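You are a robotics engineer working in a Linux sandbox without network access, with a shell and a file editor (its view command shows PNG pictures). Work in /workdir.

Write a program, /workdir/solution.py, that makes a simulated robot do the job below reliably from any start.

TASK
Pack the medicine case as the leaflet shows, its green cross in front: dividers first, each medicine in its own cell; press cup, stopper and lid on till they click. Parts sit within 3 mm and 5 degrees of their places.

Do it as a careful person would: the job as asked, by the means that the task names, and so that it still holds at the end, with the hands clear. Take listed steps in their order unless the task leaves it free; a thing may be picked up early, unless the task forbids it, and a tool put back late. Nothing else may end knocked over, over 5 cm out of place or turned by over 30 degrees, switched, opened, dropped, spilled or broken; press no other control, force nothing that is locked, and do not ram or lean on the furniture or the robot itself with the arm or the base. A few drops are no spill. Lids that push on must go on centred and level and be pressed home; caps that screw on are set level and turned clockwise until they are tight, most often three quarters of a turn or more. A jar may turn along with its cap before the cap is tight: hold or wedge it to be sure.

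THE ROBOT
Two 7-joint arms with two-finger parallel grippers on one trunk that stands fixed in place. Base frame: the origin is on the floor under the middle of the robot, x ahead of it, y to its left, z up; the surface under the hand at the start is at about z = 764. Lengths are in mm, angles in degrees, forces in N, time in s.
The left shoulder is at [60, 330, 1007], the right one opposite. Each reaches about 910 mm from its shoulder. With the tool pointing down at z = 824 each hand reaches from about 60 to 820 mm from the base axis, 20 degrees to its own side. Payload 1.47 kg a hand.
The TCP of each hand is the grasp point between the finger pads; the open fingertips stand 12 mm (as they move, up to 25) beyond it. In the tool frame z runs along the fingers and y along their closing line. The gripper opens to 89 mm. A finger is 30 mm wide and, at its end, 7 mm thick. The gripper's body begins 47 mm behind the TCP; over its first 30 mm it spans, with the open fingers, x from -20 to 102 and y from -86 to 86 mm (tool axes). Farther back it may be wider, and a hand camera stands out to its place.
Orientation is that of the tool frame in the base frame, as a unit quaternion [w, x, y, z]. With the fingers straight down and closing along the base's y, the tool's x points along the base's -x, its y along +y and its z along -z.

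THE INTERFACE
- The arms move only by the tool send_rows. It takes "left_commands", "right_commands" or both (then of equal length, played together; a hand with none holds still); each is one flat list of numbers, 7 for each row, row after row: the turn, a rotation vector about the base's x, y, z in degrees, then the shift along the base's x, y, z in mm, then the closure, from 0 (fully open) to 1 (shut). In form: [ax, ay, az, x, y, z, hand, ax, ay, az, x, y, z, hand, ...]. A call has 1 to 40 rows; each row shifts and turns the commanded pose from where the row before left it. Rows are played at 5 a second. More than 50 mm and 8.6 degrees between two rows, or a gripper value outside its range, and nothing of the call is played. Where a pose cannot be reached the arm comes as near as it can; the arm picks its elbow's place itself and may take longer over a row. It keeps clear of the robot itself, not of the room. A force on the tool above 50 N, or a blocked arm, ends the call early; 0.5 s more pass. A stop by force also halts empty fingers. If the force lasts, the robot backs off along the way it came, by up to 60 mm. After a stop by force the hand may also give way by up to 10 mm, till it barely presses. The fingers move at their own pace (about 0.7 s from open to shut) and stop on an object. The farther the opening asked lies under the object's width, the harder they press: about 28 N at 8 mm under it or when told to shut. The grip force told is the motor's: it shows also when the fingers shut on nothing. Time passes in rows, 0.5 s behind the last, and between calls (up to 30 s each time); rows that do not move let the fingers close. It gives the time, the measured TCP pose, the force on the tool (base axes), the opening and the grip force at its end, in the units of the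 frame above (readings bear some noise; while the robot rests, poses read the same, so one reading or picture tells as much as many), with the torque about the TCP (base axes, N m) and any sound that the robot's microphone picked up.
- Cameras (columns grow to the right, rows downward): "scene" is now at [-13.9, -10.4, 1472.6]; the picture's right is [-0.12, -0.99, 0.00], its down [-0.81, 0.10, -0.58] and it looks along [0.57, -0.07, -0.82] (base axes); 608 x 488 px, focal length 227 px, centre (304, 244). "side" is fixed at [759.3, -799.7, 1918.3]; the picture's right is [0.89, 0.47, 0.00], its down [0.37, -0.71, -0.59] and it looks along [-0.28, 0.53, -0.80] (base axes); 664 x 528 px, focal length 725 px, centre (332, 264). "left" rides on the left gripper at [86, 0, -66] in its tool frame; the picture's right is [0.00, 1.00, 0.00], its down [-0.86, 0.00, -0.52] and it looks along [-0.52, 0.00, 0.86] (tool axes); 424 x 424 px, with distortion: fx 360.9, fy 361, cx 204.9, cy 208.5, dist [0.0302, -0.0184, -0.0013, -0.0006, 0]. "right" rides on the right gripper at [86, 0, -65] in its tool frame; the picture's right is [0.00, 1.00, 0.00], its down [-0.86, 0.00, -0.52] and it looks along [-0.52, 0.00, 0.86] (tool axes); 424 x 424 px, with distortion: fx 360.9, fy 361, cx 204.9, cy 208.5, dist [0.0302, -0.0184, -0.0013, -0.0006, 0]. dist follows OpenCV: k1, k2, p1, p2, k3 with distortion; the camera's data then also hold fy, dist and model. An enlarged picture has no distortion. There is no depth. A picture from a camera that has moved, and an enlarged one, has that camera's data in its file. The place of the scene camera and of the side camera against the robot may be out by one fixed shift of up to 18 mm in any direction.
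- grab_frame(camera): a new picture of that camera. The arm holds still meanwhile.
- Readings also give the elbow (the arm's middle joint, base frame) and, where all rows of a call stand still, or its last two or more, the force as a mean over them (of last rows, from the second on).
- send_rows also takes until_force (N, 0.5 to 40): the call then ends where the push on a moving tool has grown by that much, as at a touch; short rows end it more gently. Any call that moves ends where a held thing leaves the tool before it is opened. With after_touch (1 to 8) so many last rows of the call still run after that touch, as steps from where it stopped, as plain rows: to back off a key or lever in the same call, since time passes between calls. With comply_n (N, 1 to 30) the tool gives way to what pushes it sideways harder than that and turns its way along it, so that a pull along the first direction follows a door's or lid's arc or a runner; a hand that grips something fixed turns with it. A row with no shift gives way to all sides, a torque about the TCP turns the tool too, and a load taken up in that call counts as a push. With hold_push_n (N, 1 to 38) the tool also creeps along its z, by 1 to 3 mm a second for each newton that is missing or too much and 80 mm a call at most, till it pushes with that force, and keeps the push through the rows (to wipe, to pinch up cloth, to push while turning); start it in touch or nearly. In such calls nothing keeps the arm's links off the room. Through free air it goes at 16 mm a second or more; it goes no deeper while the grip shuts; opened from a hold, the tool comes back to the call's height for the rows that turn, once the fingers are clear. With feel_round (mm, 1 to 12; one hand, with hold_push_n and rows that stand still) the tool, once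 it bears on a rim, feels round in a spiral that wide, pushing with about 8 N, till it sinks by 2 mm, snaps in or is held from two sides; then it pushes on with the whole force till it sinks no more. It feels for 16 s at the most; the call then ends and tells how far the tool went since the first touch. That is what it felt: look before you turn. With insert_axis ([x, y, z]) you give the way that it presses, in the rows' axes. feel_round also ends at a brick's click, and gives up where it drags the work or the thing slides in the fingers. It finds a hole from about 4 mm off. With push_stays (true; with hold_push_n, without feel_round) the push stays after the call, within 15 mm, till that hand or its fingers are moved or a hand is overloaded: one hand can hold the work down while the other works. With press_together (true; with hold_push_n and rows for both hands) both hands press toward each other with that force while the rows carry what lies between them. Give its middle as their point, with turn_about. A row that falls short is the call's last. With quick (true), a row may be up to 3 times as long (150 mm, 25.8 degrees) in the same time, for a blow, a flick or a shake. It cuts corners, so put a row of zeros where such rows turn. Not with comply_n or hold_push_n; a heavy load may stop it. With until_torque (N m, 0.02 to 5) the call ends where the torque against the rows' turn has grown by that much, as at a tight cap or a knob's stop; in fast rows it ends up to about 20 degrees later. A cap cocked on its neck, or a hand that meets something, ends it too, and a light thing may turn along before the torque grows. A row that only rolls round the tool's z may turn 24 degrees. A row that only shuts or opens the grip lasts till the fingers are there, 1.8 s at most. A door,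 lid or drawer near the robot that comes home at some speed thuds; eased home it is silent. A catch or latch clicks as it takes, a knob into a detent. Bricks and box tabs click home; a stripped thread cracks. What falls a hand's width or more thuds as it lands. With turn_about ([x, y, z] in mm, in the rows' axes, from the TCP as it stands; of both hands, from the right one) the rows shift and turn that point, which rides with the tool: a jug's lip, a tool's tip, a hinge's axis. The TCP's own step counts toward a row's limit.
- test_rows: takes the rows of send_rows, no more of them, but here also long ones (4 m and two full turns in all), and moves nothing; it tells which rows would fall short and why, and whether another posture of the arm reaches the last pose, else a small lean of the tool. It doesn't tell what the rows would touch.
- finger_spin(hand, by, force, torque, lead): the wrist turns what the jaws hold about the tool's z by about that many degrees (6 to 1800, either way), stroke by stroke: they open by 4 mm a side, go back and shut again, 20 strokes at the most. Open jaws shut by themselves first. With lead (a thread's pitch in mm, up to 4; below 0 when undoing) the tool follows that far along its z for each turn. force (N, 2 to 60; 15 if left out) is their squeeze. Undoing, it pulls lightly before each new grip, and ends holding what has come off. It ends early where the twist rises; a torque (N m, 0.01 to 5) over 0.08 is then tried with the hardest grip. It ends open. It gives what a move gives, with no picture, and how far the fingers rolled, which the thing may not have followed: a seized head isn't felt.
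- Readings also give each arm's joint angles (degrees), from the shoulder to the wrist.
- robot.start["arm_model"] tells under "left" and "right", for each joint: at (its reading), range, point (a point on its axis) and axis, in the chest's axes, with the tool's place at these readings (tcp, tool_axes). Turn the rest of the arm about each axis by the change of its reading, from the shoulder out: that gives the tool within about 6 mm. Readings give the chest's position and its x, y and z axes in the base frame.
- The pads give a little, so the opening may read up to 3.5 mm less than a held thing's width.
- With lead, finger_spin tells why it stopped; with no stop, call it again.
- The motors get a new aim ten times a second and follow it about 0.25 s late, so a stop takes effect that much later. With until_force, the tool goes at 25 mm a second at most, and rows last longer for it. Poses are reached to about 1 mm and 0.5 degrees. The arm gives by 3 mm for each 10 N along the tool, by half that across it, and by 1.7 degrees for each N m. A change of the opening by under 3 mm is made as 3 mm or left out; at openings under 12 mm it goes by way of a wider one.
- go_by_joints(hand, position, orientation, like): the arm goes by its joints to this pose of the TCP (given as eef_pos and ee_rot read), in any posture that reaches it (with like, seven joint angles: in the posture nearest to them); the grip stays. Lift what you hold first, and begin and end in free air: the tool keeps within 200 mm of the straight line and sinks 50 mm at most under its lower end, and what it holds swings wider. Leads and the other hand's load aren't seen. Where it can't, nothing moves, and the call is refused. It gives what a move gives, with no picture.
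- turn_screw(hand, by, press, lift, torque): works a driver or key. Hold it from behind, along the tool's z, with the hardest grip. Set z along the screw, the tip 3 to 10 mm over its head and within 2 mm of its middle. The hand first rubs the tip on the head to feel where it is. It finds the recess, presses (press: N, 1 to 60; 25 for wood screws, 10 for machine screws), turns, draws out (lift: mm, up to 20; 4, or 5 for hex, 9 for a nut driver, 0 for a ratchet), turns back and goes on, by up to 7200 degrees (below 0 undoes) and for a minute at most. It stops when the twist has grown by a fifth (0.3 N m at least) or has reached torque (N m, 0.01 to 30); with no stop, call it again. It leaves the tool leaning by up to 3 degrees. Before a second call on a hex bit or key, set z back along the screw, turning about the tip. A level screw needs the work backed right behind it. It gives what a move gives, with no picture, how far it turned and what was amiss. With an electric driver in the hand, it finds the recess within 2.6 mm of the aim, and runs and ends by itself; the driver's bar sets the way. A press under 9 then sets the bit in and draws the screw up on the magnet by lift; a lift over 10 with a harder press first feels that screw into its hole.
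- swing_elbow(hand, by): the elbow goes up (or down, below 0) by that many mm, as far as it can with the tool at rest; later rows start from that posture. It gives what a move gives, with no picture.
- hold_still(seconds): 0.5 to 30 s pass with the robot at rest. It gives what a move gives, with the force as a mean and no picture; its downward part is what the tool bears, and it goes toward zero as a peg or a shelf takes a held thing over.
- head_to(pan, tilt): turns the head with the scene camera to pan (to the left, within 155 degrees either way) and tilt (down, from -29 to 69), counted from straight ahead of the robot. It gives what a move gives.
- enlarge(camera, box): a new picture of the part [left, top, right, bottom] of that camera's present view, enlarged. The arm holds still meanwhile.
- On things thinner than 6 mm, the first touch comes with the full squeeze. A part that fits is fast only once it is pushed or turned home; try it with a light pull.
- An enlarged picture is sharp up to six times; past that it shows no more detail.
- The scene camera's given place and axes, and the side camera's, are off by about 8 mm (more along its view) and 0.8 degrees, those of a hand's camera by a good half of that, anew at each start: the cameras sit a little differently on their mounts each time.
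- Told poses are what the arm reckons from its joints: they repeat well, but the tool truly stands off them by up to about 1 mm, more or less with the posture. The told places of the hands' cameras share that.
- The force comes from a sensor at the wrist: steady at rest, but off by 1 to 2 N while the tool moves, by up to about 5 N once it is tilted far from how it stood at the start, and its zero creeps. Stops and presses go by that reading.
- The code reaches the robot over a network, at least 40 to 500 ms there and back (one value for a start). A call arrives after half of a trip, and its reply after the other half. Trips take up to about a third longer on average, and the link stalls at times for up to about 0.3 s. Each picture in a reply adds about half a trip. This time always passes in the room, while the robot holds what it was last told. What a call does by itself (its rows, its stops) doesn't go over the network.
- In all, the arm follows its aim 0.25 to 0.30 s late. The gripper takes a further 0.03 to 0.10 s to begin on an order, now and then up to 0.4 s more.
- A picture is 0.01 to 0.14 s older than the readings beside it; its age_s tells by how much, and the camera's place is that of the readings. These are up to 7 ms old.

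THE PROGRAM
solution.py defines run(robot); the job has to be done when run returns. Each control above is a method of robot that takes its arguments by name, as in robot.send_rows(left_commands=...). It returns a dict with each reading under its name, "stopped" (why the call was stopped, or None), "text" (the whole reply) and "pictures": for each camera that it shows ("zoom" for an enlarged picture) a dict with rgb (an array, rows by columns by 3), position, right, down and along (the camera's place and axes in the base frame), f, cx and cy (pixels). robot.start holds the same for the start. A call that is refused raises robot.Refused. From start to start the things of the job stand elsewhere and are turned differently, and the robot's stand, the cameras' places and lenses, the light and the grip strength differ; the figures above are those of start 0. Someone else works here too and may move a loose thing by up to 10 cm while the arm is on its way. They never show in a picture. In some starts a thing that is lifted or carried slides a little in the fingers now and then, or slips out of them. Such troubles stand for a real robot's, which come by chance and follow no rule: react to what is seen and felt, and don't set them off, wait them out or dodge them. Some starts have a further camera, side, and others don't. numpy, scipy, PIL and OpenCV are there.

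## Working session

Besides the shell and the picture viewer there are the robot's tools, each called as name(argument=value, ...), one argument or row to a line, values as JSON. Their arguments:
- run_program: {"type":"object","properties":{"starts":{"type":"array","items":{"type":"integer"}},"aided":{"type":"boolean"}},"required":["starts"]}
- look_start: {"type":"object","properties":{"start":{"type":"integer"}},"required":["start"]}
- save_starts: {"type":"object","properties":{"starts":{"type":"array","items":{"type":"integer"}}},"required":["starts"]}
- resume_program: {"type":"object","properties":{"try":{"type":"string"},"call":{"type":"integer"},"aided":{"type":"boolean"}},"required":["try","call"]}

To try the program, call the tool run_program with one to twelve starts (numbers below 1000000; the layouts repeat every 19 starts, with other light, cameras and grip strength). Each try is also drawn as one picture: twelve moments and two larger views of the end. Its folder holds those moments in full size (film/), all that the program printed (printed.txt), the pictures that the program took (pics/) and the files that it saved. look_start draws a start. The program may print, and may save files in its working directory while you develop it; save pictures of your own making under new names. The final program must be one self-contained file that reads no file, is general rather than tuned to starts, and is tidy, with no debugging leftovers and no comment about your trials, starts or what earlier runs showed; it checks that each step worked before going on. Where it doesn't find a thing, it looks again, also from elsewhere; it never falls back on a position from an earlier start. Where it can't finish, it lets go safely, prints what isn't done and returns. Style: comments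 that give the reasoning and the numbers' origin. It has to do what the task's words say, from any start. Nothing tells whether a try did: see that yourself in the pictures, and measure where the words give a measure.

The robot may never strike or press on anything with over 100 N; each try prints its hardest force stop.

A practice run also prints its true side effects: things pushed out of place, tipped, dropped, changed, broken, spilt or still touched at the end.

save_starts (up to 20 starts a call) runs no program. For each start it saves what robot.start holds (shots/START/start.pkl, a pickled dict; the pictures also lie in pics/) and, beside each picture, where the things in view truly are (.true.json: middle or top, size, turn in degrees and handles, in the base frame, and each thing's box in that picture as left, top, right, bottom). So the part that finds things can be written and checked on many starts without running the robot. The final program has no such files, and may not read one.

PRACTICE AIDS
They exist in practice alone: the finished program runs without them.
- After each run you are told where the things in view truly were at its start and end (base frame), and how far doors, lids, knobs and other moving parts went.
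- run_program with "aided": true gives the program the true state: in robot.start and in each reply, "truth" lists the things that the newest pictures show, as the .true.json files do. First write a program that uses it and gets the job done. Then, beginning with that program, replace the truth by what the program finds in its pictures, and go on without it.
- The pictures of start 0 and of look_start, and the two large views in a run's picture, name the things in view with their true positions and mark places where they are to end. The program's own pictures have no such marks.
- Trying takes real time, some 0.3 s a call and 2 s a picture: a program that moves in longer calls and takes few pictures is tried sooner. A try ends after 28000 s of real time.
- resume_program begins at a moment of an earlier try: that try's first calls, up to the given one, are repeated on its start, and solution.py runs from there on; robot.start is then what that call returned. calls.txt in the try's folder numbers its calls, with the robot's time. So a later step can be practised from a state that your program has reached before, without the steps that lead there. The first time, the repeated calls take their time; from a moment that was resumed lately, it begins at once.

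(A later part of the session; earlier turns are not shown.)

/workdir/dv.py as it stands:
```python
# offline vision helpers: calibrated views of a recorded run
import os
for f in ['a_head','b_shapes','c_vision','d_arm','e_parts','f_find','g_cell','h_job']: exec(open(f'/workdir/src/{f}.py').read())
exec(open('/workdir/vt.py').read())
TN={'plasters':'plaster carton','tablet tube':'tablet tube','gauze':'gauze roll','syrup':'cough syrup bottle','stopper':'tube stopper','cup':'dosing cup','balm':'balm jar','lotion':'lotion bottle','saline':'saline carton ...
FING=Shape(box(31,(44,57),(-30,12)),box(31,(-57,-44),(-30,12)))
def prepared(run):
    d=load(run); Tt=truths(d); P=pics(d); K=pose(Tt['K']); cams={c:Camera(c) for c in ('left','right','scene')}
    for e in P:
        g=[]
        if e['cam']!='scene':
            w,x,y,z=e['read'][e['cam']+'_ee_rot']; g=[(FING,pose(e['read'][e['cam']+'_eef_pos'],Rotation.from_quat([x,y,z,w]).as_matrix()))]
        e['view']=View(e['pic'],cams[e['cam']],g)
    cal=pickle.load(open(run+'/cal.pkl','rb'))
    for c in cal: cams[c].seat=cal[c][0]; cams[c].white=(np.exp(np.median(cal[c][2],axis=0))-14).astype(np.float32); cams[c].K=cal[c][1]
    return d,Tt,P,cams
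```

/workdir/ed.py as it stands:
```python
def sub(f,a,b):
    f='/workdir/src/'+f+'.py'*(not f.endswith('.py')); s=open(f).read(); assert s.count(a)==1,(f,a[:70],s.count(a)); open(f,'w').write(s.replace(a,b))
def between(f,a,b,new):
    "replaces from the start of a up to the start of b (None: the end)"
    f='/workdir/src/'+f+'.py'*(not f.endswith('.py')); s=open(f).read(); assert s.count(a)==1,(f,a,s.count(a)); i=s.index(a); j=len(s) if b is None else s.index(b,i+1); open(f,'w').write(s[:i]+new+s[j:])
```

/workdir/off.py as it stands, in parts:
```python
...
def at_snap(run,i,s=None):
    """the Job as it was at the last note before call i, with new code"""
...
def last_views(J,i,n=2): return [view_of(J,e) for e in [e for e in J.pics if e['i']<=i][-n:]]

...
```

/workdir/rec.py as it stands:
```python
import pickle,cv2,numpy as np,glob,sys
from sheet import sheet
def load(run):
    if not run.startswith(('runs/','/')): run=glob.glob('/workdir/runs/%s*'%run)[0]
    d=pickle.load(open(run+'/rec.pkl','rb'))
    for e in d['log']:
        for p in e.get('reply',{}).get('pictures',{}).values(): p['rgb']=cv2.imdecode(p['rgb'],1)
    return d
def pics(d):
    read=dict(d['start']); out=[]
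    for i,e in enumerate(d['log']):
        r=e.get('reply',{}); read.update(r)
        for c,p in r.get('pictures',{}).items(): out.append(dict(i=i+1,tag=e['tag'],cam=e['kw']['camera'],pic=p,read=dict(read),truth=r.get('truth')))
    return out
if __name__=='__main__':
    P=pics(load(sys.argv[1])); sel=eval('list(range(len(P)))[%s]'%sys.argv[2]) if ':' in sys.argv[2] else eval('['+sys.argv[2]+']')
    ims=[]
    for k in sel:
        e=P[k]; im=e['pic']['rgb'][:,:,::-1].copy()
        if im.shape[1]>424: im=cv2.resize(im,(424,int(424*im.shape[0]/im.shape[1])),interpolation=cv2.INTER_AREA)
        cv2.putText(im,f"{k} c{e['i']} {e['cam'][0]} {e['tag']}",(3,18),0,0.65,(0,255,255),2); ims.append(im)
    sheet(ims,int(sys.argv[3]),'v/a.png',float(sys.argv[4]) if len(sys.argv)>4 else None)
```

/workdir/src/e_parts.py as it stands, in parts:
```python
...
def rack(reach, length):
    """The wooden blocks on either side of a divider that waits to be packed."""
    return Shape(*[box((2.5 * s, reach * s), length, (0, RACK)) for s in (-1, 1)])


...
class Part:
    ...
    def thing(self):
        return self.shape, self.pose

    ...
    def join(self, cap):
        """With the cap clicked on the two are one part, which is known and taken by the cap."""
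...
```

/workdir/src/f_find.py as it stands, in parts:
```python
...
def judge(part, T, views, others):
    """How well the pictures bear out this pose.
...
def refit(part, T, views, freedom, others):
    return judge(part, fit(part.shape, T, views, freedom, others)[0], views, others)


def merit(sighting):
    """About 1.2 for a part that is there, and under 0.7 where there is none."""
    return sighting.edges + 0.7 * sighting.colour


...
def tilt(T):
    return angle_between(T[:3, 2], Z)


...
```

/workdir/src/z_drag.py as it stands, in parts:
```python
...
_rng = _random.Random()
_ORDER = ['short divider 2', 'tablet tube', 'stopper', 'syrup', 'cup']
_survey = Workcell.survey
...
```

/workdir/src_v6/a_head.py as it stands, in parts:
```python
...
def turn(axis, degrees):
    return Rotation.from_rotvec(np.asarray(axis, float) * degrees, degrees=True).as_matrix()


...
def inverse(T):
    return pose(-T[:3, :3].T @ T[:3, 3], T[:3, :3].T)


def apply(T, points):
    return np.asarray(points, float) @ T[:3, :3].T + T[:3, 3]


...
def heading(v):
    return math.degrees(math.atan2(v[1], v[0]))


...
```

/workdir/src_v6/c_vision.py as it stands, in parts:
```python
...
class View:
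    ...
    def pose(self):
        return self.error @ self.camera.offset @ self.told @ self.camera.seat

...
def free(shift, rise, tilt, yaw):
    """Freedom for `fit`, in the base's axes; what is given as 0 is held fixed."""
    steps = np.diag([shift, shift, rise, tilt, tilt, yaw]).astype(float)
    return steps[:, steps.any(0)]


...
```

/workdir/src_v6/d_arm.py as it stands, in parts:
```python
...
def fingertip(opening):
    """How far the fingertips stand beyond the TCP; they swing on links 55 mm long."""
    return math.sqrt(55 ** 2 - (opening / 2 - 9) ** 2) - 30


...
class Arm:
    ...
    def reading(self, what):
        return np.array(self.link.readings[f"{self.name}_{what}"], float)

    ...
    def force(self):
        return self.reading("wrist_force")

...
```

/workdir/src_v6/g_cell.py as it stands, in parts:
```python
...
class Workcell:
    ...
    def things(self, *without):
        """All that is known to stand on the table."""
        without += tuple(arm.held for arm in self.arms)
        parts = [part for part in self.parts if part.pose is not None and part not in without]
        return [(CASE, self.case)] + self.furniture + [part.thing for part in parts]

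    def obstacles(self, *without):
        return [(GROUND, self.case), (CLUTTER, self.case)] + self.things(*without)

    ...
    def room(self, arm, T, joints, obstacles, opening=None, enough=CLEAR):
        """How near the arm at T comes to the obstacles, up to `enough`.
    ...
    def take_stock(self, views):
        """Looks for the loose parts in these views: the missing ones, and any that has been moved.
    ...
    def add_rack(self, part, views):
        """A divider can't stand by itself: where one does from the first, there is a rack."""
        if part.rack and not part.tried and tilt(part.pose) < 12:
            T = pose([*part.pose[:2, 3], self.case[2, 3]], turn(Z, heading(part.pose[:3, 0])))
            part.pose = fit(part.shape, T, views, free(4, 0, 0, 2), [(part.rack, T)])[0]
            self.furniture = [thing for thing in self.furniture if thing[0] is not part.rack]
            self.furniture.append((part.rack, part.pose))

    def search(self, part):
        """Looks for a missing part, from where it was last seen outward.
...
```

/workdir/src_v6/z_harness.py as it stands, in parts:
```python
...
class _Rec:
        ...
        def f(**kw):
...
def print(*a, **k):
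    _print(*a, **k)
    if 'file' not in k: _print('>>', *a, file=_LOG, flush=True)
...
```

```bash
cd /workdir && grep -vE " (down|press|calib|off|way up) " runs/021_start118/log.txt | sed -n '14,200p' | sed 's/short divider/sd/g' | cut -c1-130 | head -110
```

```text
c69 t137 stock stopper at [ 688.7 -284.7  773.1] tilt 0.0 e0.52 c0.85 s4.2
c88 t207 stock long divider at [636.9 402.7 771.1] tilt 3.4 e0.66 c0.61 s0.8
c92 t219 stock sd 2 at [635.1 305.6 774.6] tilt 1.5 e0.76 c0.52 s0.9
c92 t219 stock sd 3 at [511.3 271.6 774.3] tilt 6.9 e0.75 c0.66 s1.3
c103 t249 stock sd 3 at [468.4 270.1 772.6] tilt 4.1 e0.79 c0.46 s1.0
c110 t268 stock tablet tube at [ 418.1 -280.3  762.7] tilt 8.7 e0.55 c0.35 s1.0
c114 t280 measure tablet tube at [ 427.7 -282.2  772.5] tilt 0.0 e0.45 c0.70 s2.0 True
c126 t304 measure sd 2 at [634.7 304.1 771.6] tilt 0.0 e0.83 c0.67 s0.9 True
c126 t304 plan sd 2 left 1.0 3 True False 0
c128 t318 hover sd 2 at [635.  303.8 771.6] tilt 0.0 e0.87 c0.57 s0.3
c131 t325 closed sd 2 False 2.8 24.8 [ 0.5 -0.4  0.1  0.  -0.   0. ]
c137 t338 CHAOS sd 2 15 [-41.8 143.1 109.2]
>> sd 2: dropped on purpose
c142 t345 stock sd 2 at [560.6 181.6 774.9] tilt 90.1 e0.71 c0.65 s1.0
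c142 t345 stock sd 3 at [514.3 271.7 770.9] tilt 0.0 e0.69 c0.47 s1.0
c155 t374 measure sd 2 at [560.  181.2 773.6] tilt 90.3 e0.68 c0.66 s3.7 True
c155 t374 stock sd 3 at [513. 180. 774.] tilt 90.8 e0.70 c0.80 s1.7
c160 t411 measure sd 2 at [556.4 181.1 774. ] tilt 90.2 e0.73 c0.68 s0.8 False
c160 t411 stock sd 2 at [610.7 182.5 773.8] tilt 90.2 e0.75 c0.82 s1.7
c173 t451 measure sd 2 at [606.7 182.2 773.9] tilt 90.7 e0.65 c0.86 s3.3 True
c177 t487 measure sd 1 at [559.9 270.7 772.2] tilt 0.0 e0.68 c0.54 s1.2 True
c177 t487 stock sd 2 at [610.7 182.4 773.1] tilt 90.4 e0.78 c0.82 s1.8
c177 t487 stock sd 3 at [513.  179.7 773.2] tilt 90.8 e0.67 c0.78 s1.7
c177 t487 plan sd 1 left 0.7 3 True False 0
c179 t500 hover sd 1 at [560.  270.7 772.3] tilt 0.0 e0.84 c0.74 s0.8
c182 t507 closed sd 1 False 2.8 24.6 [-0.2 -0.1 -0.  -0.1  0.2 -0. ]
c189 t518 held sd 1 at [528.1  12.3 835.6] tilt 1.4 e0.76 c0.66 s1.2 [-1.5 -1.5  0.   0.7  0.8  0.3]
c192 t522 held sd 1 at [529.6  10.  816.7] tilt 0.6 e0.66 c0.65 s1.2 [ 0.4  0.3 -1.1  0.3 -0.  -0. ]
c199 t536 inspect sd 1 at [530.   10.3 775.9] tilt 0.0 e0.74 c0.83 s1.7
c216 t569 measure sd 2 at [610.7 182.4 773.4] tilt 90.1 e0.72 c0.84 s3.5 True
c216 t569 stock sd 3 at [509.4 179.7 773.5] tilt 90.3 e0.74 c0.84 s3.0
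c216 t569 DRAG from sd 2 [ 82.  137.6   1. ] 90.1
c224 t612 DRAG by sd 2 True [52. 30.  0.]
c227 t616 stock sd 2 at [655.1 204.1 770.9] tilt 105.0 e0.77 c0.69 s1.0
c227 t616 stock sd 3 at [554.1 193.7 772.2] tilt 94.3 e0.81 c0.73 s0.9
c235 t636 measure sd 2 at [651.4 204.2 773.3] tilt 89.8 e0.67 c0.85 s3.7 True
c235 t636 stock sd 3 at [554.5 193.9 773.4] tilt 89.4 e0.71 c0.87 s3.0
c248 t681 measure sd 2 at [651.4 204.4 773.2] tilt 89.8 e0.68 c0.85 s3.6 True
c248 t681 plan sd 2 left 6.3 34 True True 0
c250 t703 hover sd 2 at [651.2 203.9 773.1] tilt 89.8 e0.72 c0.82 s0.9
c254 t713 closed sd 2 False 34.0 16.5 [ 0.9 -1.1 -1.9 -0.2 -0.1  0.2]
c261 t725 held sd 2 at [489.4 383.4 873.7] tilt 44.8 e0.64 c0.49 s1.5 [ 0.2  1.8 -0.6  0.2  0.3  0.3]
c266 t737 closed sd 2 False 2.8 24.9 [-0.2 -0.3  0.  -0.  -0.   0.2]
c276 t755 held sd 2 at [531.6  60.7 836.3] tilt 0.6 e0.50 c0.70 s0.8 [ 2.4 -0.5  0.   0.6 -0.3 -0.1]
>> sd 2: the sd 2 met something on its way down
c294 t791 measure sd 2 at [546.5  60.5 796.5] tilt 20.6 e0.60 c0.74 s3.9 True
c294 t791 stock sd 3 at [470.1 270.2 772. ] tilt 1.1 e0.70 c0.45 s2.0
c294 t791 plan sd 2 left 0.6 3 True False 11
c297 t825 hover sd 2 at [551.4  60.4 796.6] tilt 20.6 e0.76 c0.73 s0.9
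>> sd 2: the sd 2 is not where it was
c310 t848 measure sd 2 at [536.8  60.5 792.9] tilt 20.7 e0.73 c0.74 s3.9 True
c310 t848 plan sd 2 left 0.9 3 True False 1
c315 t888 hover sd 2 at [540.6  60.3 793. ] tilt 20.7 e0.84 c0.78 s0.9
c318 t895 closed sd 2 False 2.8 25.0 [ 0.3  0.2 -0.1 -0.2  0.   0.1]
c325 t906 held sd 2 at [535.5  62.  841.1] tilt 6.7 e0.56 c0.69 s1.2 [ 3.1 -0.4 -6.7 -1.6  6.2  0.8]
c328 t913 held sd 2 at [527.1  60.7 821. ] tilt 7.8 e0.49 c0.55 s1.1 [-5.   1.1 -3.3 -1.2  7.6  1.6]
c335 t925 held sd 2 at [541.6  58.6 822.1] tilt 7.5 e0.48 c0.38 s1.1 [ 2.9  0.6 -4.9  0.6  3.  -1.1]
c341 t935 held sd 2 at [544.6  59.  823.2] tilt 6.6 e0.48 c0.39 s1.1 [ 0.5 -0.5  0.4  0.6  0.3 -0.6]
c347 t944 held sd 2 at [537.5  57.6 823.8] tilt 6.1 e0.45 c0.41 s1.1 [-4.   0.8  2.2 -1.  -0.4  0.8]
c353 t954 held sd 2 at [546.4  59.4 822.5] tilt 7.2 e0.51 c0.35 s1.1 [ 5.1 -1.2 -1.9  1.6  1.  -0.7]
>> sd 2: the sd 2 does not go in
c372 t996 measure sd 2 at [492.7 438.2 772. ] tilt 0.0 e0.66 c0.72 s2.0 True
c372 t996 stock long divider at [541.9 439.3 772.2] tilt 0.0 e0.65 c0.61 s0.9
c372 t996 DRAG from sd 2 [-34.  376.4  16.7] 0.0
c378 t1025 DRAG by sd 2 True [-60.   0.   0.]
c381 t1029 stock long divider at [486.  436.9 775.6] tilt 7.1 e0.67 c0.68 s0.8
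c381 t1029 stock sd 2 at [517.2 268.4 772.3] tilt 2.8 e0.84 c0.70 s0.6
c392 t1054 measure sd 2 at [514.6 280.1 771.9] tilt 0.0 e0.60 c0.63 s4.0 True
c396 t1073 measure sd 2 at [514.9 280.1 772. ] tilt 0.0 e0.67 c0.64 s2.0 True
c396 t1073 plan sd 2 left 1.3 3 True False 0
c398 t1082 hover sd 2 at [515.  279.9 772.1] tilt 0.0 e0.85 c0.72 s1.0
c401 t1089 closed sd 2 False 2.8 25.2 [-0.  -0.5  0.   0.   0.  -0.2]
c408 t1104 held sd 2 at [529.7  63.2 836.8] tilt 0.8 e0.66 c0.68 s1.1 [ 0.5  1.2 -0.4 -0.5 -0.2 -0.1]
c411 t1108 held sd 2 at [529.5  61.6 816.4] tilt 0.4 e0.76 c0.69 s1.1 [-0.7  0.3 -0.7 -0.1 -0.1  0. ]
c418 t1122 inspect sd 2 at [529.6  61.  776. ] tilt 0.0 e0.66 c0.80 s1.6
c425 t1138 measure tablet tube at [ 428.1 -283.8  770.9] tilt 0.0 e0.45 c0.61 s2.0 True
c425 t1138 plan tablet tube right 0.3 36 True False 0
c430 t1149 hover tablet tube at [ 425.9 -282.3  770.3] tilt 0.0 e0.43 c0.71 s1.0
c433 t1157 closed tablet tube False 36.0 16.6 [ 0.3 -0.3 -0.4 -0.   0.   0.2]
c442 t1173 held tablet tube at [554.8  35.8 838.2] tilt 0.4 e0.56 c0.73 s1.6 [-1.  -1.  -1.3  0.4  0.1  0.1]
c445 t1177 held tablet tube at [555.   35.1 816.2] tilt 0.3 e0.56 c0.72 s1.6 [-0.4  0.2  0.1  0.   0.1  0. ]
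c452 t1192 inspect tablet tube at [558.   35.1 776.6] tilt 1.7 e0.47 c0.72 s1.7
c458 t1207 measure stopper at [ 687.9 -285.2  773.7] tilt 0.0 e0.57 c0.85 s2.0 True
c458 t1207 plan stopper right 1.4 36 True False 0
c460 t1213 hover stopper at [ 687.6 -285.6  774.2] tilt 0.0 e0.67 c0.82 s1.0
c463 t1221 closed stopper False 36.0 27.6 [-0.   0.   0.4  0.   0.2  0.1]
c472 t1238 CHAOS stopper 30 [-77.1  18.7 117.5]
>> stopper: dropped on purpose
c479 t1251 stock stopper at [455.3  78.9 775.7] tilt 0.0 e0.64 c0.78 s0.9
c489 t1275 measure stopper at [454.9  78.1 772.4] tilt 0.0 e0.65 c0.79 s3.4 True
c496 t1290 measure stopper at [455.1  78.4 771.9] tilt 0.0 e0.70 c0.84 s1.9 True
c496 t1290 plan stopper left 10.3 36 True False 40
c503 t1316 hover stopper at [453.9  78.4 772.9] tilt 0.0 e0.68 c0.45 s1.0
c506 t1323 closed stopper False 35.6 22.6 [-0.  -0.1  0.1 -0.1 -0.2  0.1]
c517 t1343 held stopper at [555.6  36.6 856.8] tilt 1.6 e0.55 c0.71 s1.8 [ 0.5 -1.7 -0.7  0.2  0.  -0.1]
c520 t1347 held stopper at [558.4  36.6 838.2] tilt 1.7 e0.56 c0.77 s1.8 [-0.   0.2 -0.4 -0.2 -0.1  0.2]
  [c526 heard] snap
c532 t1368 inspect tablet tube at [557.9  36.3 777.2] tilt 0.0 e0.61 c0.57 s2.0
c538 t1385 measure syrup at [484.6 -86.9 773. ] tilt 0.9 e0.55 c0.55 s2.0 True
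c538 t1385 plan syrup right 0.8 23.2 True False 11
c540 t1392 hover syrup at [484.7 -87.4 773.5] tilt 0.9 e0.52 c0.55 s1.0
c543 t1400 closed syrup False 22.8 27.1 [-0.  -0.2  0.   0.1 -0.1 -0.1]
c551 t1413 held syrup at [555.5 137.6 834.7] tilt 0.5 e0.64 c0.60 s1.5 [-1.2  0.2  1.2 -0.4 -0.5  0.3]
c554 t1417 held syrup at [556.3 137.8 815.1] tilt 0.3 e0.65 c0.59 s1.5 [ 0.2 -0.5 -0.2 -0.2  0.1  0.2]
c561 t1432 inspect syrup at [555.8 137.4 775.7] tilt 0.0 e0.53 c0.65 s1.7
c566 t1445 measure cup at [ 685.8 -216.2  773.5] tilt 0.0 e0.77 c0.81 s2.0 True
c566 t1445 plan cup right 2.1 29.6 True False 10
c568 t1451 hover cup at [ 685.4 -216.7  773.3] tilt 0.0 e0.76 c0.78 s1.0
c571 t1459 closed cup False 29.6 16.1 [ 0.3  0.3 -0.  -0.1 -0.1 -0. ]
c577 t1471 CHAOS cup 35 [ 72.8  48.9 121.6]
```

```bash
cd /workdir && head -34 runs/021_start118/log.txt | cut -c1-140; echo; head -30 runs/020_start118/log.txt | cut -c1-140 | tail -18; ls runs/021_start118 | head; cat vt.py | head -40
```

```text
c11 t27 calib  [526.7  59.8 772.1] 71
c13 t31 calib  [527.2  63.3 772.7] 82
c17 t38 calib  [530.6  64.8 772.2] 80
c20 t44 calib  [531.   64.2 772.9] 79
c22 t48 calib  [532.9  60.4 773. ] 77
c24 t52 calib  [530.2  58.1 773. ] 79
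c29 t64 calib  [531.8  59.4 765.7] 61
c31 t68 calib  [533.4  61.2 765.2] 67
c35 t75 calib  [533.8  68.2 768.9] 75
c38 t80 calib  [531.9  65.6 765.8] 77
c40 t85 calib  [526.4  63.  765.2] 73
c42 t88 calib  [527.6  58.5 765.2] 77
c69 t137 stock lid at [685.7  61.5 770.7] tilt 0.0 e0.51 c0.74 s1.5
c69 t137 stock long divider at [638.1 320.7 779.1] tilt 8.2 e0.64 c0.58 s2.5
c69 t137 stock short divider 1 at [558.4 271.6 774.8] tilt 3.0 e0.81 c0.68 s2.8
c69 t137 stock short divider 2 at [514.7 271.  771.5] tilt 0.0 e0.65 c0.47 s3.2
c69 t137 stock short divider 3 at [468.7 271.1 774.7] tilt 3.7 e0.68 c0.44 s2.6
c69 t137 stock lotion at [ 557.3 -263.1  771.6] tilt 0.0 e0.49 c0.76 s5.1
c69 t137 stock plasters at [ 438.3 -170.4  769.9] tilt 0.0 e0.61 c0.59 s3.5
c69 t137 stock saline at [ 559.3 -111.8  771. ] tilt 0.0 e0.66 c0.81 s4.9
c69 t137 stock syrup at [484.2 -86.8 771.3] tilt 0.0 e0.52 c0.54 s4.1
c69 t137 stock eye drops at [ 495.5 -244.2  771.8] tilt 0.0 e0.52 c0.70 s4.0
c69 t137 stock balm at [ 495.5 -174.   770.7] tilt 0.0 e0.47 c0.58 s4.8
c69 t137 stock cup at [ 686.9 -215.8  771.8] tilt 0.0 e0.63 c0.79 s3.8
c69 t137 stock gauze at [ 614.3 -176.8  773.6] tilt 0.0 e0.52 c0.83 s4.5
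c69 t137 stock stopper at [ 688.7 -284.7  773.1] tilt 0.0 e0.52 c0.85 s4.2
c88 t207 stock long divider at [636.9 402.7 771.1] tilt 3.4 e0.66 c0.61 s0.8
c92 t219 stock short divider 2 at [635.1 305.6 774.6] tilt 1.5 e0.76 c0.52 s0.9
c92 t219 stock short divider 3 at [511.3 271.6 774.3] tilt 6.9 e0.75 c0.66 s1.3
c103 t249 stock short divider 3 at [468.4 270.1 772.6] tilt 4.1 e0.79 c0.46 s1.0
c110 t268 stock tablet tube at [ 418.1 -280.3  762.7] tilt 8.7 e0.55 c0.35 s1.0
c114 t280 measure tablet tube at [ 427.7 -282.2  772.5] tilt 0.0 e0.45 c0.70 s2.0 True
c114 t280 way up tablet tube 0.0 10.9
c126 t304 measure short divider 2 at [634.7 304.1 771.6] tilt 0.0 e0.83 c0.67 s0.9 True

c69 t141 stock lid at [685.6  61.6 770.7] tilt 0.0 e0.50 c0.74 s1.5
c69 t141 stock long divider at [635.3 351.9 773.3] tilt 2.7 e0.61 c0.56 s2.3
c69 t141 stock short divider 1 at [558.4 271.9 780. ] tilt 3.4 e0.82 c0.69 s2.7
c69 t141 stock short divider 2 at [468.8 271.2 774.2] tilt 3.1 e0.71 c0.47 s2.5
c69 t141 stock short divider 3 at [509.9 264.6 778.1] tilt 11.4 e0.65 c0.54 s3.2
c69 t141 stock lotion at [ 557.2 -263.2  772.2] tilt 0.0 e0.50 c0.76 s5.1
c69 t141 stock plasters at [ 438.2 -170.4  770.1] tilt 0.0 e0.62 c0.59 s3.5
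c69 t141 stock saline at [ 559.2 -111.8  771.2] tilt 0.0 e0.65 c0.81 s4.9
c69 t141 stock syrup at [484.1 -86.8 771.4] tilt 0.0 e0.52 c0.54 s4.1
c69 t141 stock eye drops at [ 495.4 -244.1  772.4] tilt 0.0 e0.52 c0.70 s4.1
c69 t141 stock balm at [ 495.3 -174.2  771.7] tilt 0.0 e0.47 c0.58 s4.8
c69 t141 stock cup at [ 686.6 -215.8  772.4] tilt 0.0 e0.63 c0.79 s3.8
c69 t141 stock gauze at [ 614.1 -176.8  774.4] tilt 0.0 e0.52 c0.83 s4.5
c69 t141 stock stopper at [ 688.4 -284.8  773.6] tilt 0.0 e0.53 c0.85 s4.1
c110 t252 stock tablet tube at [ 419.8 -280.5  770.8] tilt 9.7 e0.54 c0.36 s1.0
c114 t262 measure tablet tube at [ 427.8 -282.5  772.5] tilt 0.0 e0.47 c0.70 s2.0 True
c114 t262 way up tablet tube 0.0 10.8
c124 t283 measure long divider at [634.6 351.2 771.5] tilt 0.0 e0.74 c0.62 s1.5 True
calls.txt
film
film.png
log.txt
pics
printed.txt
rec.pkl
solution.py
# offline helpers
from rec import *
import time
np.set_printoptions(precision=2,suppress=True,linewidth=160)
def draw(view,shape,T,im=None,others=(),k=1,col=(0,255,0)):
    if im is None: im=cv2.resize(np.clip((view.rgb[:,:,::-1]/255)**0.75*255,0,255).astype(np.uint8),None,fx=k,fy=k,interpolation=cv2.INTER_CUBIC)
    t=Traces(view,shape,T,others,1)
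    if t.count:
        o,w=t.nearest_edges(0.4)
        for p,ww in zip(t.pixels,w): cv2.circle(im,tuple(np.rint(((p+0.5)*k-0.5)*8).astype(int)),8,col if ww>0.25 else (0,0,255),-1,shift=3)
    return im
def truths(d):
    T={}
    for r in [d['start']]+[e.get('reply',{}) for e in d['log']]:
        for t in r.get('truth') or []:
            if t['name']=='short divider': T.setdefault('shorts',{})[round(t['centre'][0]/5)]=t
            T.setdefault(t['name'],t)
    T['K']=np.array(T['long divider']['centre'])-[105,290,17]
    return T
RUNS=sorted(glob.glob('/workdir/runs/01[12]_*'))
```

```bash
cd /workdir && cat > t72.py <<'EOF'
exec(open('/workdir/off.py').read())
for run in sorted(glob.glob('runs/01[89]_*')+glob.glob('runs/02[01]_*')):
    d=pickle.load(open(run+'/rec.pkl','rb')); S=d['snaps']
    st=[s for s in S if s['tag'].startswith('stock')]; i0=st[0]['i']; K=st[0]['case']
    first=[s for s in st if s['i']==i0][-1]
    plan=[s for s in S if s['tag'].startswith('plan')][0]
    def errs(s):
        o=[]
        for n,v in s['parts'].items():
            if 'divider' in n:
                if v[0] is None: o.append('none'); continue
                p=apply(inverse(K),v[0][:3,3])[:2]; tr=np.array([[105,290]] if 'long' in n else [[-60,210],[-15,210],[30,210]])
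                o.append('%.0f'%np.linalg.norm(tr-p,axis=1).min())
        return ' '.join(o)
    missing=[n for n,v in first['parts'].items() if v[0] is None]
    print(run[5:],'|',errs(first),'|',errs(plan),'| t',plan['i'],missing)
EOF
OMP_NUM_THREADS=1 python3 t72.py
```

```text
018_start77 | 1 1 1 1 | 1 1 1 1 | t 77 ['stopper']
018_start79 | 1 1 0 1 | 0 1 0 1 | t 77 ['stopper']
018_start81 | 1 1 1 1 | 1 1 1 1 | t 77 ['stopper']
018_start82 | 1 1 1 1 | 0 1 1 1 | t 77 ['stopper']
018_start83 | 0 1 0 0 | 0 1 0 0 | t 73 ['stopper']
018_start85 | 33 0 0 0 | 1 0 0 0 | t 73 ['stopper']
018_start86 | 1 1 1 1 | 1 1 1 1 | t 77 ['stopper']
018_start88 | 1 8 1 1 | 2 10 1 1 | t 77 ['stopper']
018_start90 | 0 0 0 0 | 0 0 0 0 | t 77 ['stopper']
018_start92 | 0 0 0 0 | 0 0 0 0 | t 80 ['stopper']
018_start93 | 0 0 0 0 | 0 0 0 0 | t 76 ['stopper']
018_start95 | 0 1 0 0 | 0 1 0 0 | t 72 ['stopper']
019_start102 | 1 1 1 1 | 1 1 1 1 | t 73 ['stopper']
019_start107 | 18 1 1 0 | 1 1 1 0 | t 77 ['stopper']
019_start111 | 18 0 0 0 | 1 0 0 0 | t 80 ['stopper']
019_start78 | 1 1 0 0 | 0 1 0 0 | t 77 ['stopper']
019_start80 | 18 1 0 0 | 1 1 0 0 | t 107 ['stopper', 'cup']
019_start84 | 1 1 0 0 | 0 1 0 0 | t 72 ['stopper']
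019_start87 | 2 1 1 1 | 1 1 1 1 | t 71 ['stopper']
019_start89 | 0 3 0 0 | 1 3 0 0 | t 75 ['stopper']
019_start91 | 0 0 0 0 | 0 0 0 0 | t 80 ['stopper']
019_start94 | 1 1 0 0 | 1 1 0 0 | t 77 ['stopper']
019_start96 | 0 0 0 0 | 1 0 0 0 | t 77 ['stopper']
019_start98 | 0 1 0 0 | 0 1 0 0 | t 77 ['stopper']
020_start113 | 33 10 1 1 | 1 14 1 1 | t 77 ['stopper']
020_start114 | 17 1 0 0 | 0 1 0 0 | t 72 ['stopper']
020_start115 | 0 0 1 1 | 1 0 1 1 | t 73 ['stopper']
020_start116 | 37 1 1 0 | 1 1 1 0 | t 78 ['stopper']
020_start117 | 1 1 0 0 | 1 1 0 0 | t 77 ['stopper']
020_start118 | 1 1 1 0 | 1 1 1 0 | t 124 ['tablet tube', 'stopper']
020_start119 | 0 0 0 0 | 0 0 0 0 | t 77 ['stopper']
020_start120 | 1 1 1 1 | 2 1 1 1 | t 78 ['stopper']
020_start121 | 1 1 1 1 | 2 1 1 1 | t 73 ['stopper']
020_start122 | 1 0 0 1 | 0 0 0 1 | t 73 ['stopper']
020_start123 | 0 1 0 0 | 0 1 0 0 | t 76 ['stopper']
020_start124 | 1 1 1 1 | 1 1 1 1 | t 77 ['stopper']
021_start113 | 1 8 1 1 | 1 1 8 1 | t 76 ['stopper']
021_start114 | 12 1 0 0 | 1 12 1 0 | t 72 ['stopper']
021_start115 | 1 0 1 1 | 1 1 0 1 | t 75 ['stopper']
021_start116 | 1 1 1 none | 0 1 1 0 | t 85 ['short divider 3', 'stopper']
021_start117 | 0 1 0 0 | 0 0 1 0 | t 77 ['stopper']
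021_start118 | 32 1 1 1 | 82 51 1 1 | t 126 ['tablet tube', 'stopper']
021_start119 | 0 0 0 0 | 0 0 0 0 | t 76 ['stopper']
021_start120 | 5 1 1 1 | 1 5 1 1 | t 77 ['stopper']
021_start121 | 1 2 1 1 | 1 1 2 1 | t 73 ['stopper']
021_start122 | 0 0 0 0 | 0 0 0 0 | t 74 ['stopper']
```

```bash
cd /workdir && cat > /tmp/e3.py <<'EOF'
import sys; sys.path.insert(0,'/workdir')
from ed import *
between('g_cell','    def add_rack(self, part, views):','    def search(self','''    def add_rack(self, part, views):
        """A divider can't stand by itself: where one does from the first, there is a rack.

        With its foot hidden, it fits almost as well farther along: so it is fitted anew.
        """
        if part.rack and not part.tried and tilt(part.pose) < 12:
            self.furniture = [thing for thing in self.furniture if thing[0] is not part.rack]
            level = pose([*part.pose[:2, 3], self.case[2, 3]], turn(Z, heading(part.pose[:3, 0])))
            fits = [refit(part, T, views, free(5, 0, 0, 2), self.things(part) + [(part.rack, T)])
                    for T in [level @ pose(Y * y) for y in range(-48, 49, 8)]]
            part.pose = max(fits, key=merit).pose
            part.last_seen = apply(part.pose, part.shape.middle)
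            self.furniture.append((part.rack, part.pose))

''')
EOF
python3 /tmp/e3.py && cat > t73.py <<'EOF'
exec(open('/workdir/off.py').read())
import sys,time
for run in sys.argv[1:]:
    d=load('runs/'+run); st=[s for s in d['snaps'] if s['tag'].startswith('stock')]; i0=st[0]['i']
    J=at_snap(d,i0,st[0]); views=last_views(J,i0,10); K=J.case; t0=time.time()
    J.parts=[p for p in J.parts if p.kind in ('divider','lid')]
    J.take_stock(views); o=[]
    for p in J.parts:
        if p.kind=='divider':
            if p.pose is None: o.append('none'); continue
            q=apply(inverse(K),p.pose[:3,3])[:2]; tr=np.array([[105,290]] if 'long' in p.name else [[-60,210],[-15,210],[30,210]])
            o.append('%.0f(%.2f)'%(np.linalg.norm(tr-q,axis=1).min(),merit(judge(p,p.pose,views,J.things(p)))))
    print(run,o,round(time.time()-t0),flush=True)
EOF
(OMP_NUM_THREADS=1 python3 t73.py 018_start85 018_start88 019_start107 019_start111 019_start80 020_start113 020_start114 &
OMP_NUM_THREADS=1 python3 t73.py 020_start116 021_start113 021_start114 021_start116 021_start118 021_start120 021_start122; wait)
```

```text
018_start85 ['0(1.03)', '0(1.06)', '0(1.06)', '0(1.06)'] 41
020_start116 ['1(0.90)', '1(1.09)', '1(0.98)', '0(0.95)'] 57
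018_start88 ['1(0.92)', '3(1.02)', '1(0.92)', '1(0.92)'] 50
021_start113 ['1(1.00)', '1(1.04)', '1(1.05)', '1(1.02)'] 48
019_start107 ['2(0.75)', '0(0.94)', '1(0.83)', '1(0.80)'] 52
021_start114 ['0(0.94)', '4(1.05)', '0(1.05)', '0(1.04)'] 41
019_start111 ['0(1.01)', '0(1.12)', '0(1.06)', '0(1.05)'] 41
021_start116 ['1(0.93)', '1(1.10)', '1(0.98)', 'none'] 49
019_start80 ['0(0.94)', '1(1.04)', '0(0.98)', '0(0.97)'] 41
021_start118 ['1(1.01)', '1(1.13)', '1(1.02)', '1(1.00)'] 48
020_start113 ['1(1.00)', '4(1.02)', '1(1.04)', '1(1.00)'] 47
021_start120 ['1(0.93)', '3(1.00)', '1(0.90)', '1(0.89)'] 44
020_start114 ['0(0.98)', '0(1.05)', '0(1.06)', '0(1.07)'] 40
021_start122 ['0(1.06)', '0(1.13)', '0(1.06)', '0(1.06)'] 43
```

```bash
cd /workdir && cat > t74.py <<'EOF'
exec(open('/workdir/off.py').read())
import sys
for run in sys.argv[1:]:
    d=pickle.load(open('runs/'+run+'/rec.pkl','rb')); K=d['snaps'][-1]['case']; print(run)
    for i,e in enumerate(d['log']):
        if 'hold_push_n' in e['kw']:
            arm='left' if 'left_commands' in e['kw'] else 'right'
            s=''
            for j in (i-2,i-1,i):
                r=d['log'][j]['reply']; p=apply(inverse(K),np.array(r[arm+'_eef_pos'])); p[2]-=fingertip(0)
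                s+=' %s F%s %s|'%(p.round(1),np.array(r[arm+'_wrist_force']).round(1),(r['stopped'] or '')[:16])
            w,x,y,z=r[arm+'_ee_rot']; R=Rotation.from_quat([x,y,z,w]).as_matrix()
            print(' c%d'%i,'yaw %.0f'%heading(R[:,0]),s)
EOF
OMP_NUM_THREADS=1 python3 t74.py 021_start117 021_start114 021_start113 021_start115 | sed 's/  */ /g'
```

```text
021_start117
 c303 yaw -0 [ 10. 121.1 56.4] F[ 0. 0.4 -0.4] | [ 10.4 120.8 10.4] F[-0.1 0.4 0.4] stopped in row 2| [ 36.4 136.3 5.3] F[-1.2 0. 2.4] |
 c337 yaw 0 [ 10.5 120.5 56.1] F[-0.1 0.1 0. ] | [ 10.6 121.1 10.5] F[0.4 0.3 0.2] stopped in row 2| [ 36.2 136.4 5.4] F[-0.4 0.3 0.6] |
 c388 yaw -0 [ 11.2 120.9 56.9] F[-0.1 0.4 -0.4] | [ 11.3 121.4 10.1] F[-0.1 0.7 1.1] stopped in row 2| [ 37.9 136.6 5.3] F[-0.5 -0.1 2. ] |
 c419 yaw -0 [ 11.8 121.8 56.8] F[ 0.3 0.3 -0.2] | [ 12.1 121.7 10.1] F[-0.1 0.5 0.4] stopped in row 2| [ 33.1 143.5 3. ] F[0.2 0.5 1.6] |
 c445 yaw 45 [ 11.8 122.5 56.7] F[0.2 0.2 0.2] | [ 12.2 122.2 11.7] F[0.4 0.1 0.5] stopped in row 2| [ 38.2 137.9 7.4] F[0. 0.2 0.2] |
 c469 yaw -0 [ 25.7 129.8 46.2] F[ 0.3 0. -0.1] | [ 26.1 129.6 3.9] F[0.1 0. 0.4] stopped in row 2| [ 51.9 143.8 3.8] F[-2.5 -0.7 8. ] |
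021_start114
 c178 yaw 0 [ 19.2 130.2 45.5] F[ 0.5 -0.1 0.4] | [ 19.4 130.3 3.5] F[ 0.1 -0.2 0.7] stopped in row 2| [-70.7 130.7 0.4] F[1.8 0.4 2.8] |
 c203 yaw 90 [ 12.6 142.3 46.1] F[ 0.3 -0.1 0.5] | [ 12.6 141.9 3.4] F[ 0.2 -0.1 0.8] stopped in row 2| [-76.3 141.2 0.4] F[2.7 0.7 4.4] |
 c228 yaw 45 [ 12.3 141.8 45.6] F[0.4 0. 0.5] | [ 13.2 141.8 3.3] F[0. 0.1 1. ] stopped in row 2| [ 70.8 157.9 3. ] F[-0.6 -0.3 3.5] |
 c257 yaw 45 [ 68.4 156.3 46.4] F[0.3 0. 0.5] | [ 69.2 156.2 3.3] F[0.3 0.3 0.7] stopped in row 2| [ 40.1 148.1 3.3] F[0.7 0.9 4.7] |
 c297 yaw -135 [ 41.7 148.7 46.1] F[0.1 0.1 0.4] | [ 42.5 148.9 3.2] F[0.5 0. 0.8] stopped in row 2| [132.3 149.1 3.2] F[-0.8 -0.1 3.3] |
021_start113
 c194 yaw -0 [ 7.9 137.8 46.3] F[ 0.6 0.3 -0.2] | [ 8.1 137.3 3.1] F[0.5 0.3 0.5] stopped in row 2| [ 65.9 153.3 2.9] F[-1.1 -0.5 4.2] |
 c222 yaw -45 [ 60.5 150.8 46.7] F[0.1 0.4 0.1] | [ 60.2 150.6 3. ] F[0.5 0.1 0.2] stopped in row 2| [120.1 150.2 2.9] F[-0.7 0.4 3.3] |
 c248 yaw 135 [ 88.7 141.6 46.6] F[0.4 0.3 0.2] | [ 88.9 141.9 3. ] F[0.5 0.4 0.8] stopped in row 2| [118.4 149.8 3.1] F[-0.1 -0.4 3. ] |
 c410 yaw -90 [ -9. -127.8 64.1] F[ 0.5 -0.7 -0.2] | [ -8.6 -127.3 21.8] F[ 1. -1. 0.2] stopped in row 2| [ 20.6 -135.2 22. ] F[ 0. -0.4 3.2] |
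021_start115
 c183 yaw 0 [ 4.1 128.3 53.6] F[0.1 0.1 0.1] | [ 4.4 127.9 9.3] F[0. 0.2 1. ] stopped in row 2| [ 33.3 136. 6.7] F[ 0. -0.4 0.3] |
 c211 yaw -45 [ 12.6 129.1 46.1] F[ 0. 0.4 -0.1] | [ 13.4 129.7 3.9] F[ 0.1 -0.4 0.9] stopped in row 2| [ 39.1 144.8 3.9] F[-0.8 -0.6 3.8] |
 c240 yaw 45 [ 33.8 142.3 46.7] F[-0.2 0.2 0.5] | [ 33.8 141.8 3.9] F[-0.3 0. 0.7] stopped in row 2| [123.8 141.6 4.2] F[-1.4 -0.7 4.9] |
 c269 yaw -46 [122.7 136.7 58.7] F[-3.6 -2.2 14.6] | [122.5 137.1 58.9] F[-0.4 0.7 1.5] stopped in row 3| [ 92.8 135.5 55.8] F[ 0. -0.4 -0.1] |
```

```bash
cd /workdir && cat > t75.py <<'EOF'
exec(open('/workdir/off.py').read())
import sys
n=0
for run in sorted(glob.glob('runs/01[89]_*')+glob.glob('runs/02[01]_*'))[int(sys.argv[1])::2]:
    d=pickle.load(open(run+'/rec.pkl','rb'))
    for e in d['log']:
        if 'reply' in e: e['reply']['pictures']={}
    S=d['snaps']
    for k,s in enumerate(S):
        if s['tag'].startswith('hover'):
            J=at_snap(d,s['i'],s); e=d['log'][s['i']-1]; arm=J.arms[e['kw']['camera']=='right']; n+=1
            r=J.room(arm,arm.pose,arm.reading('joint angles'),J.obstacles())
            if r<6: print(run[5:],s['i'],s['tag'],round(r,1),arm.force.round(1),flush=True)
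print(n)
EOF
(OMP_NUM_THREADS=1 python3 t75.py 0 & OMP_NUM_THREADS=1 python3 t75.py 1; wait)
```

```text
021_start114 320 hover short divider 2 4.9 [0.2 0.2 0.7]
021_start113 276 hover short divider 2 3.6 [0.9 0.  0.1]
021_start117 496 hover short divider 2 3.5 [ 0.2  0.1 -0.3]
384
372
```

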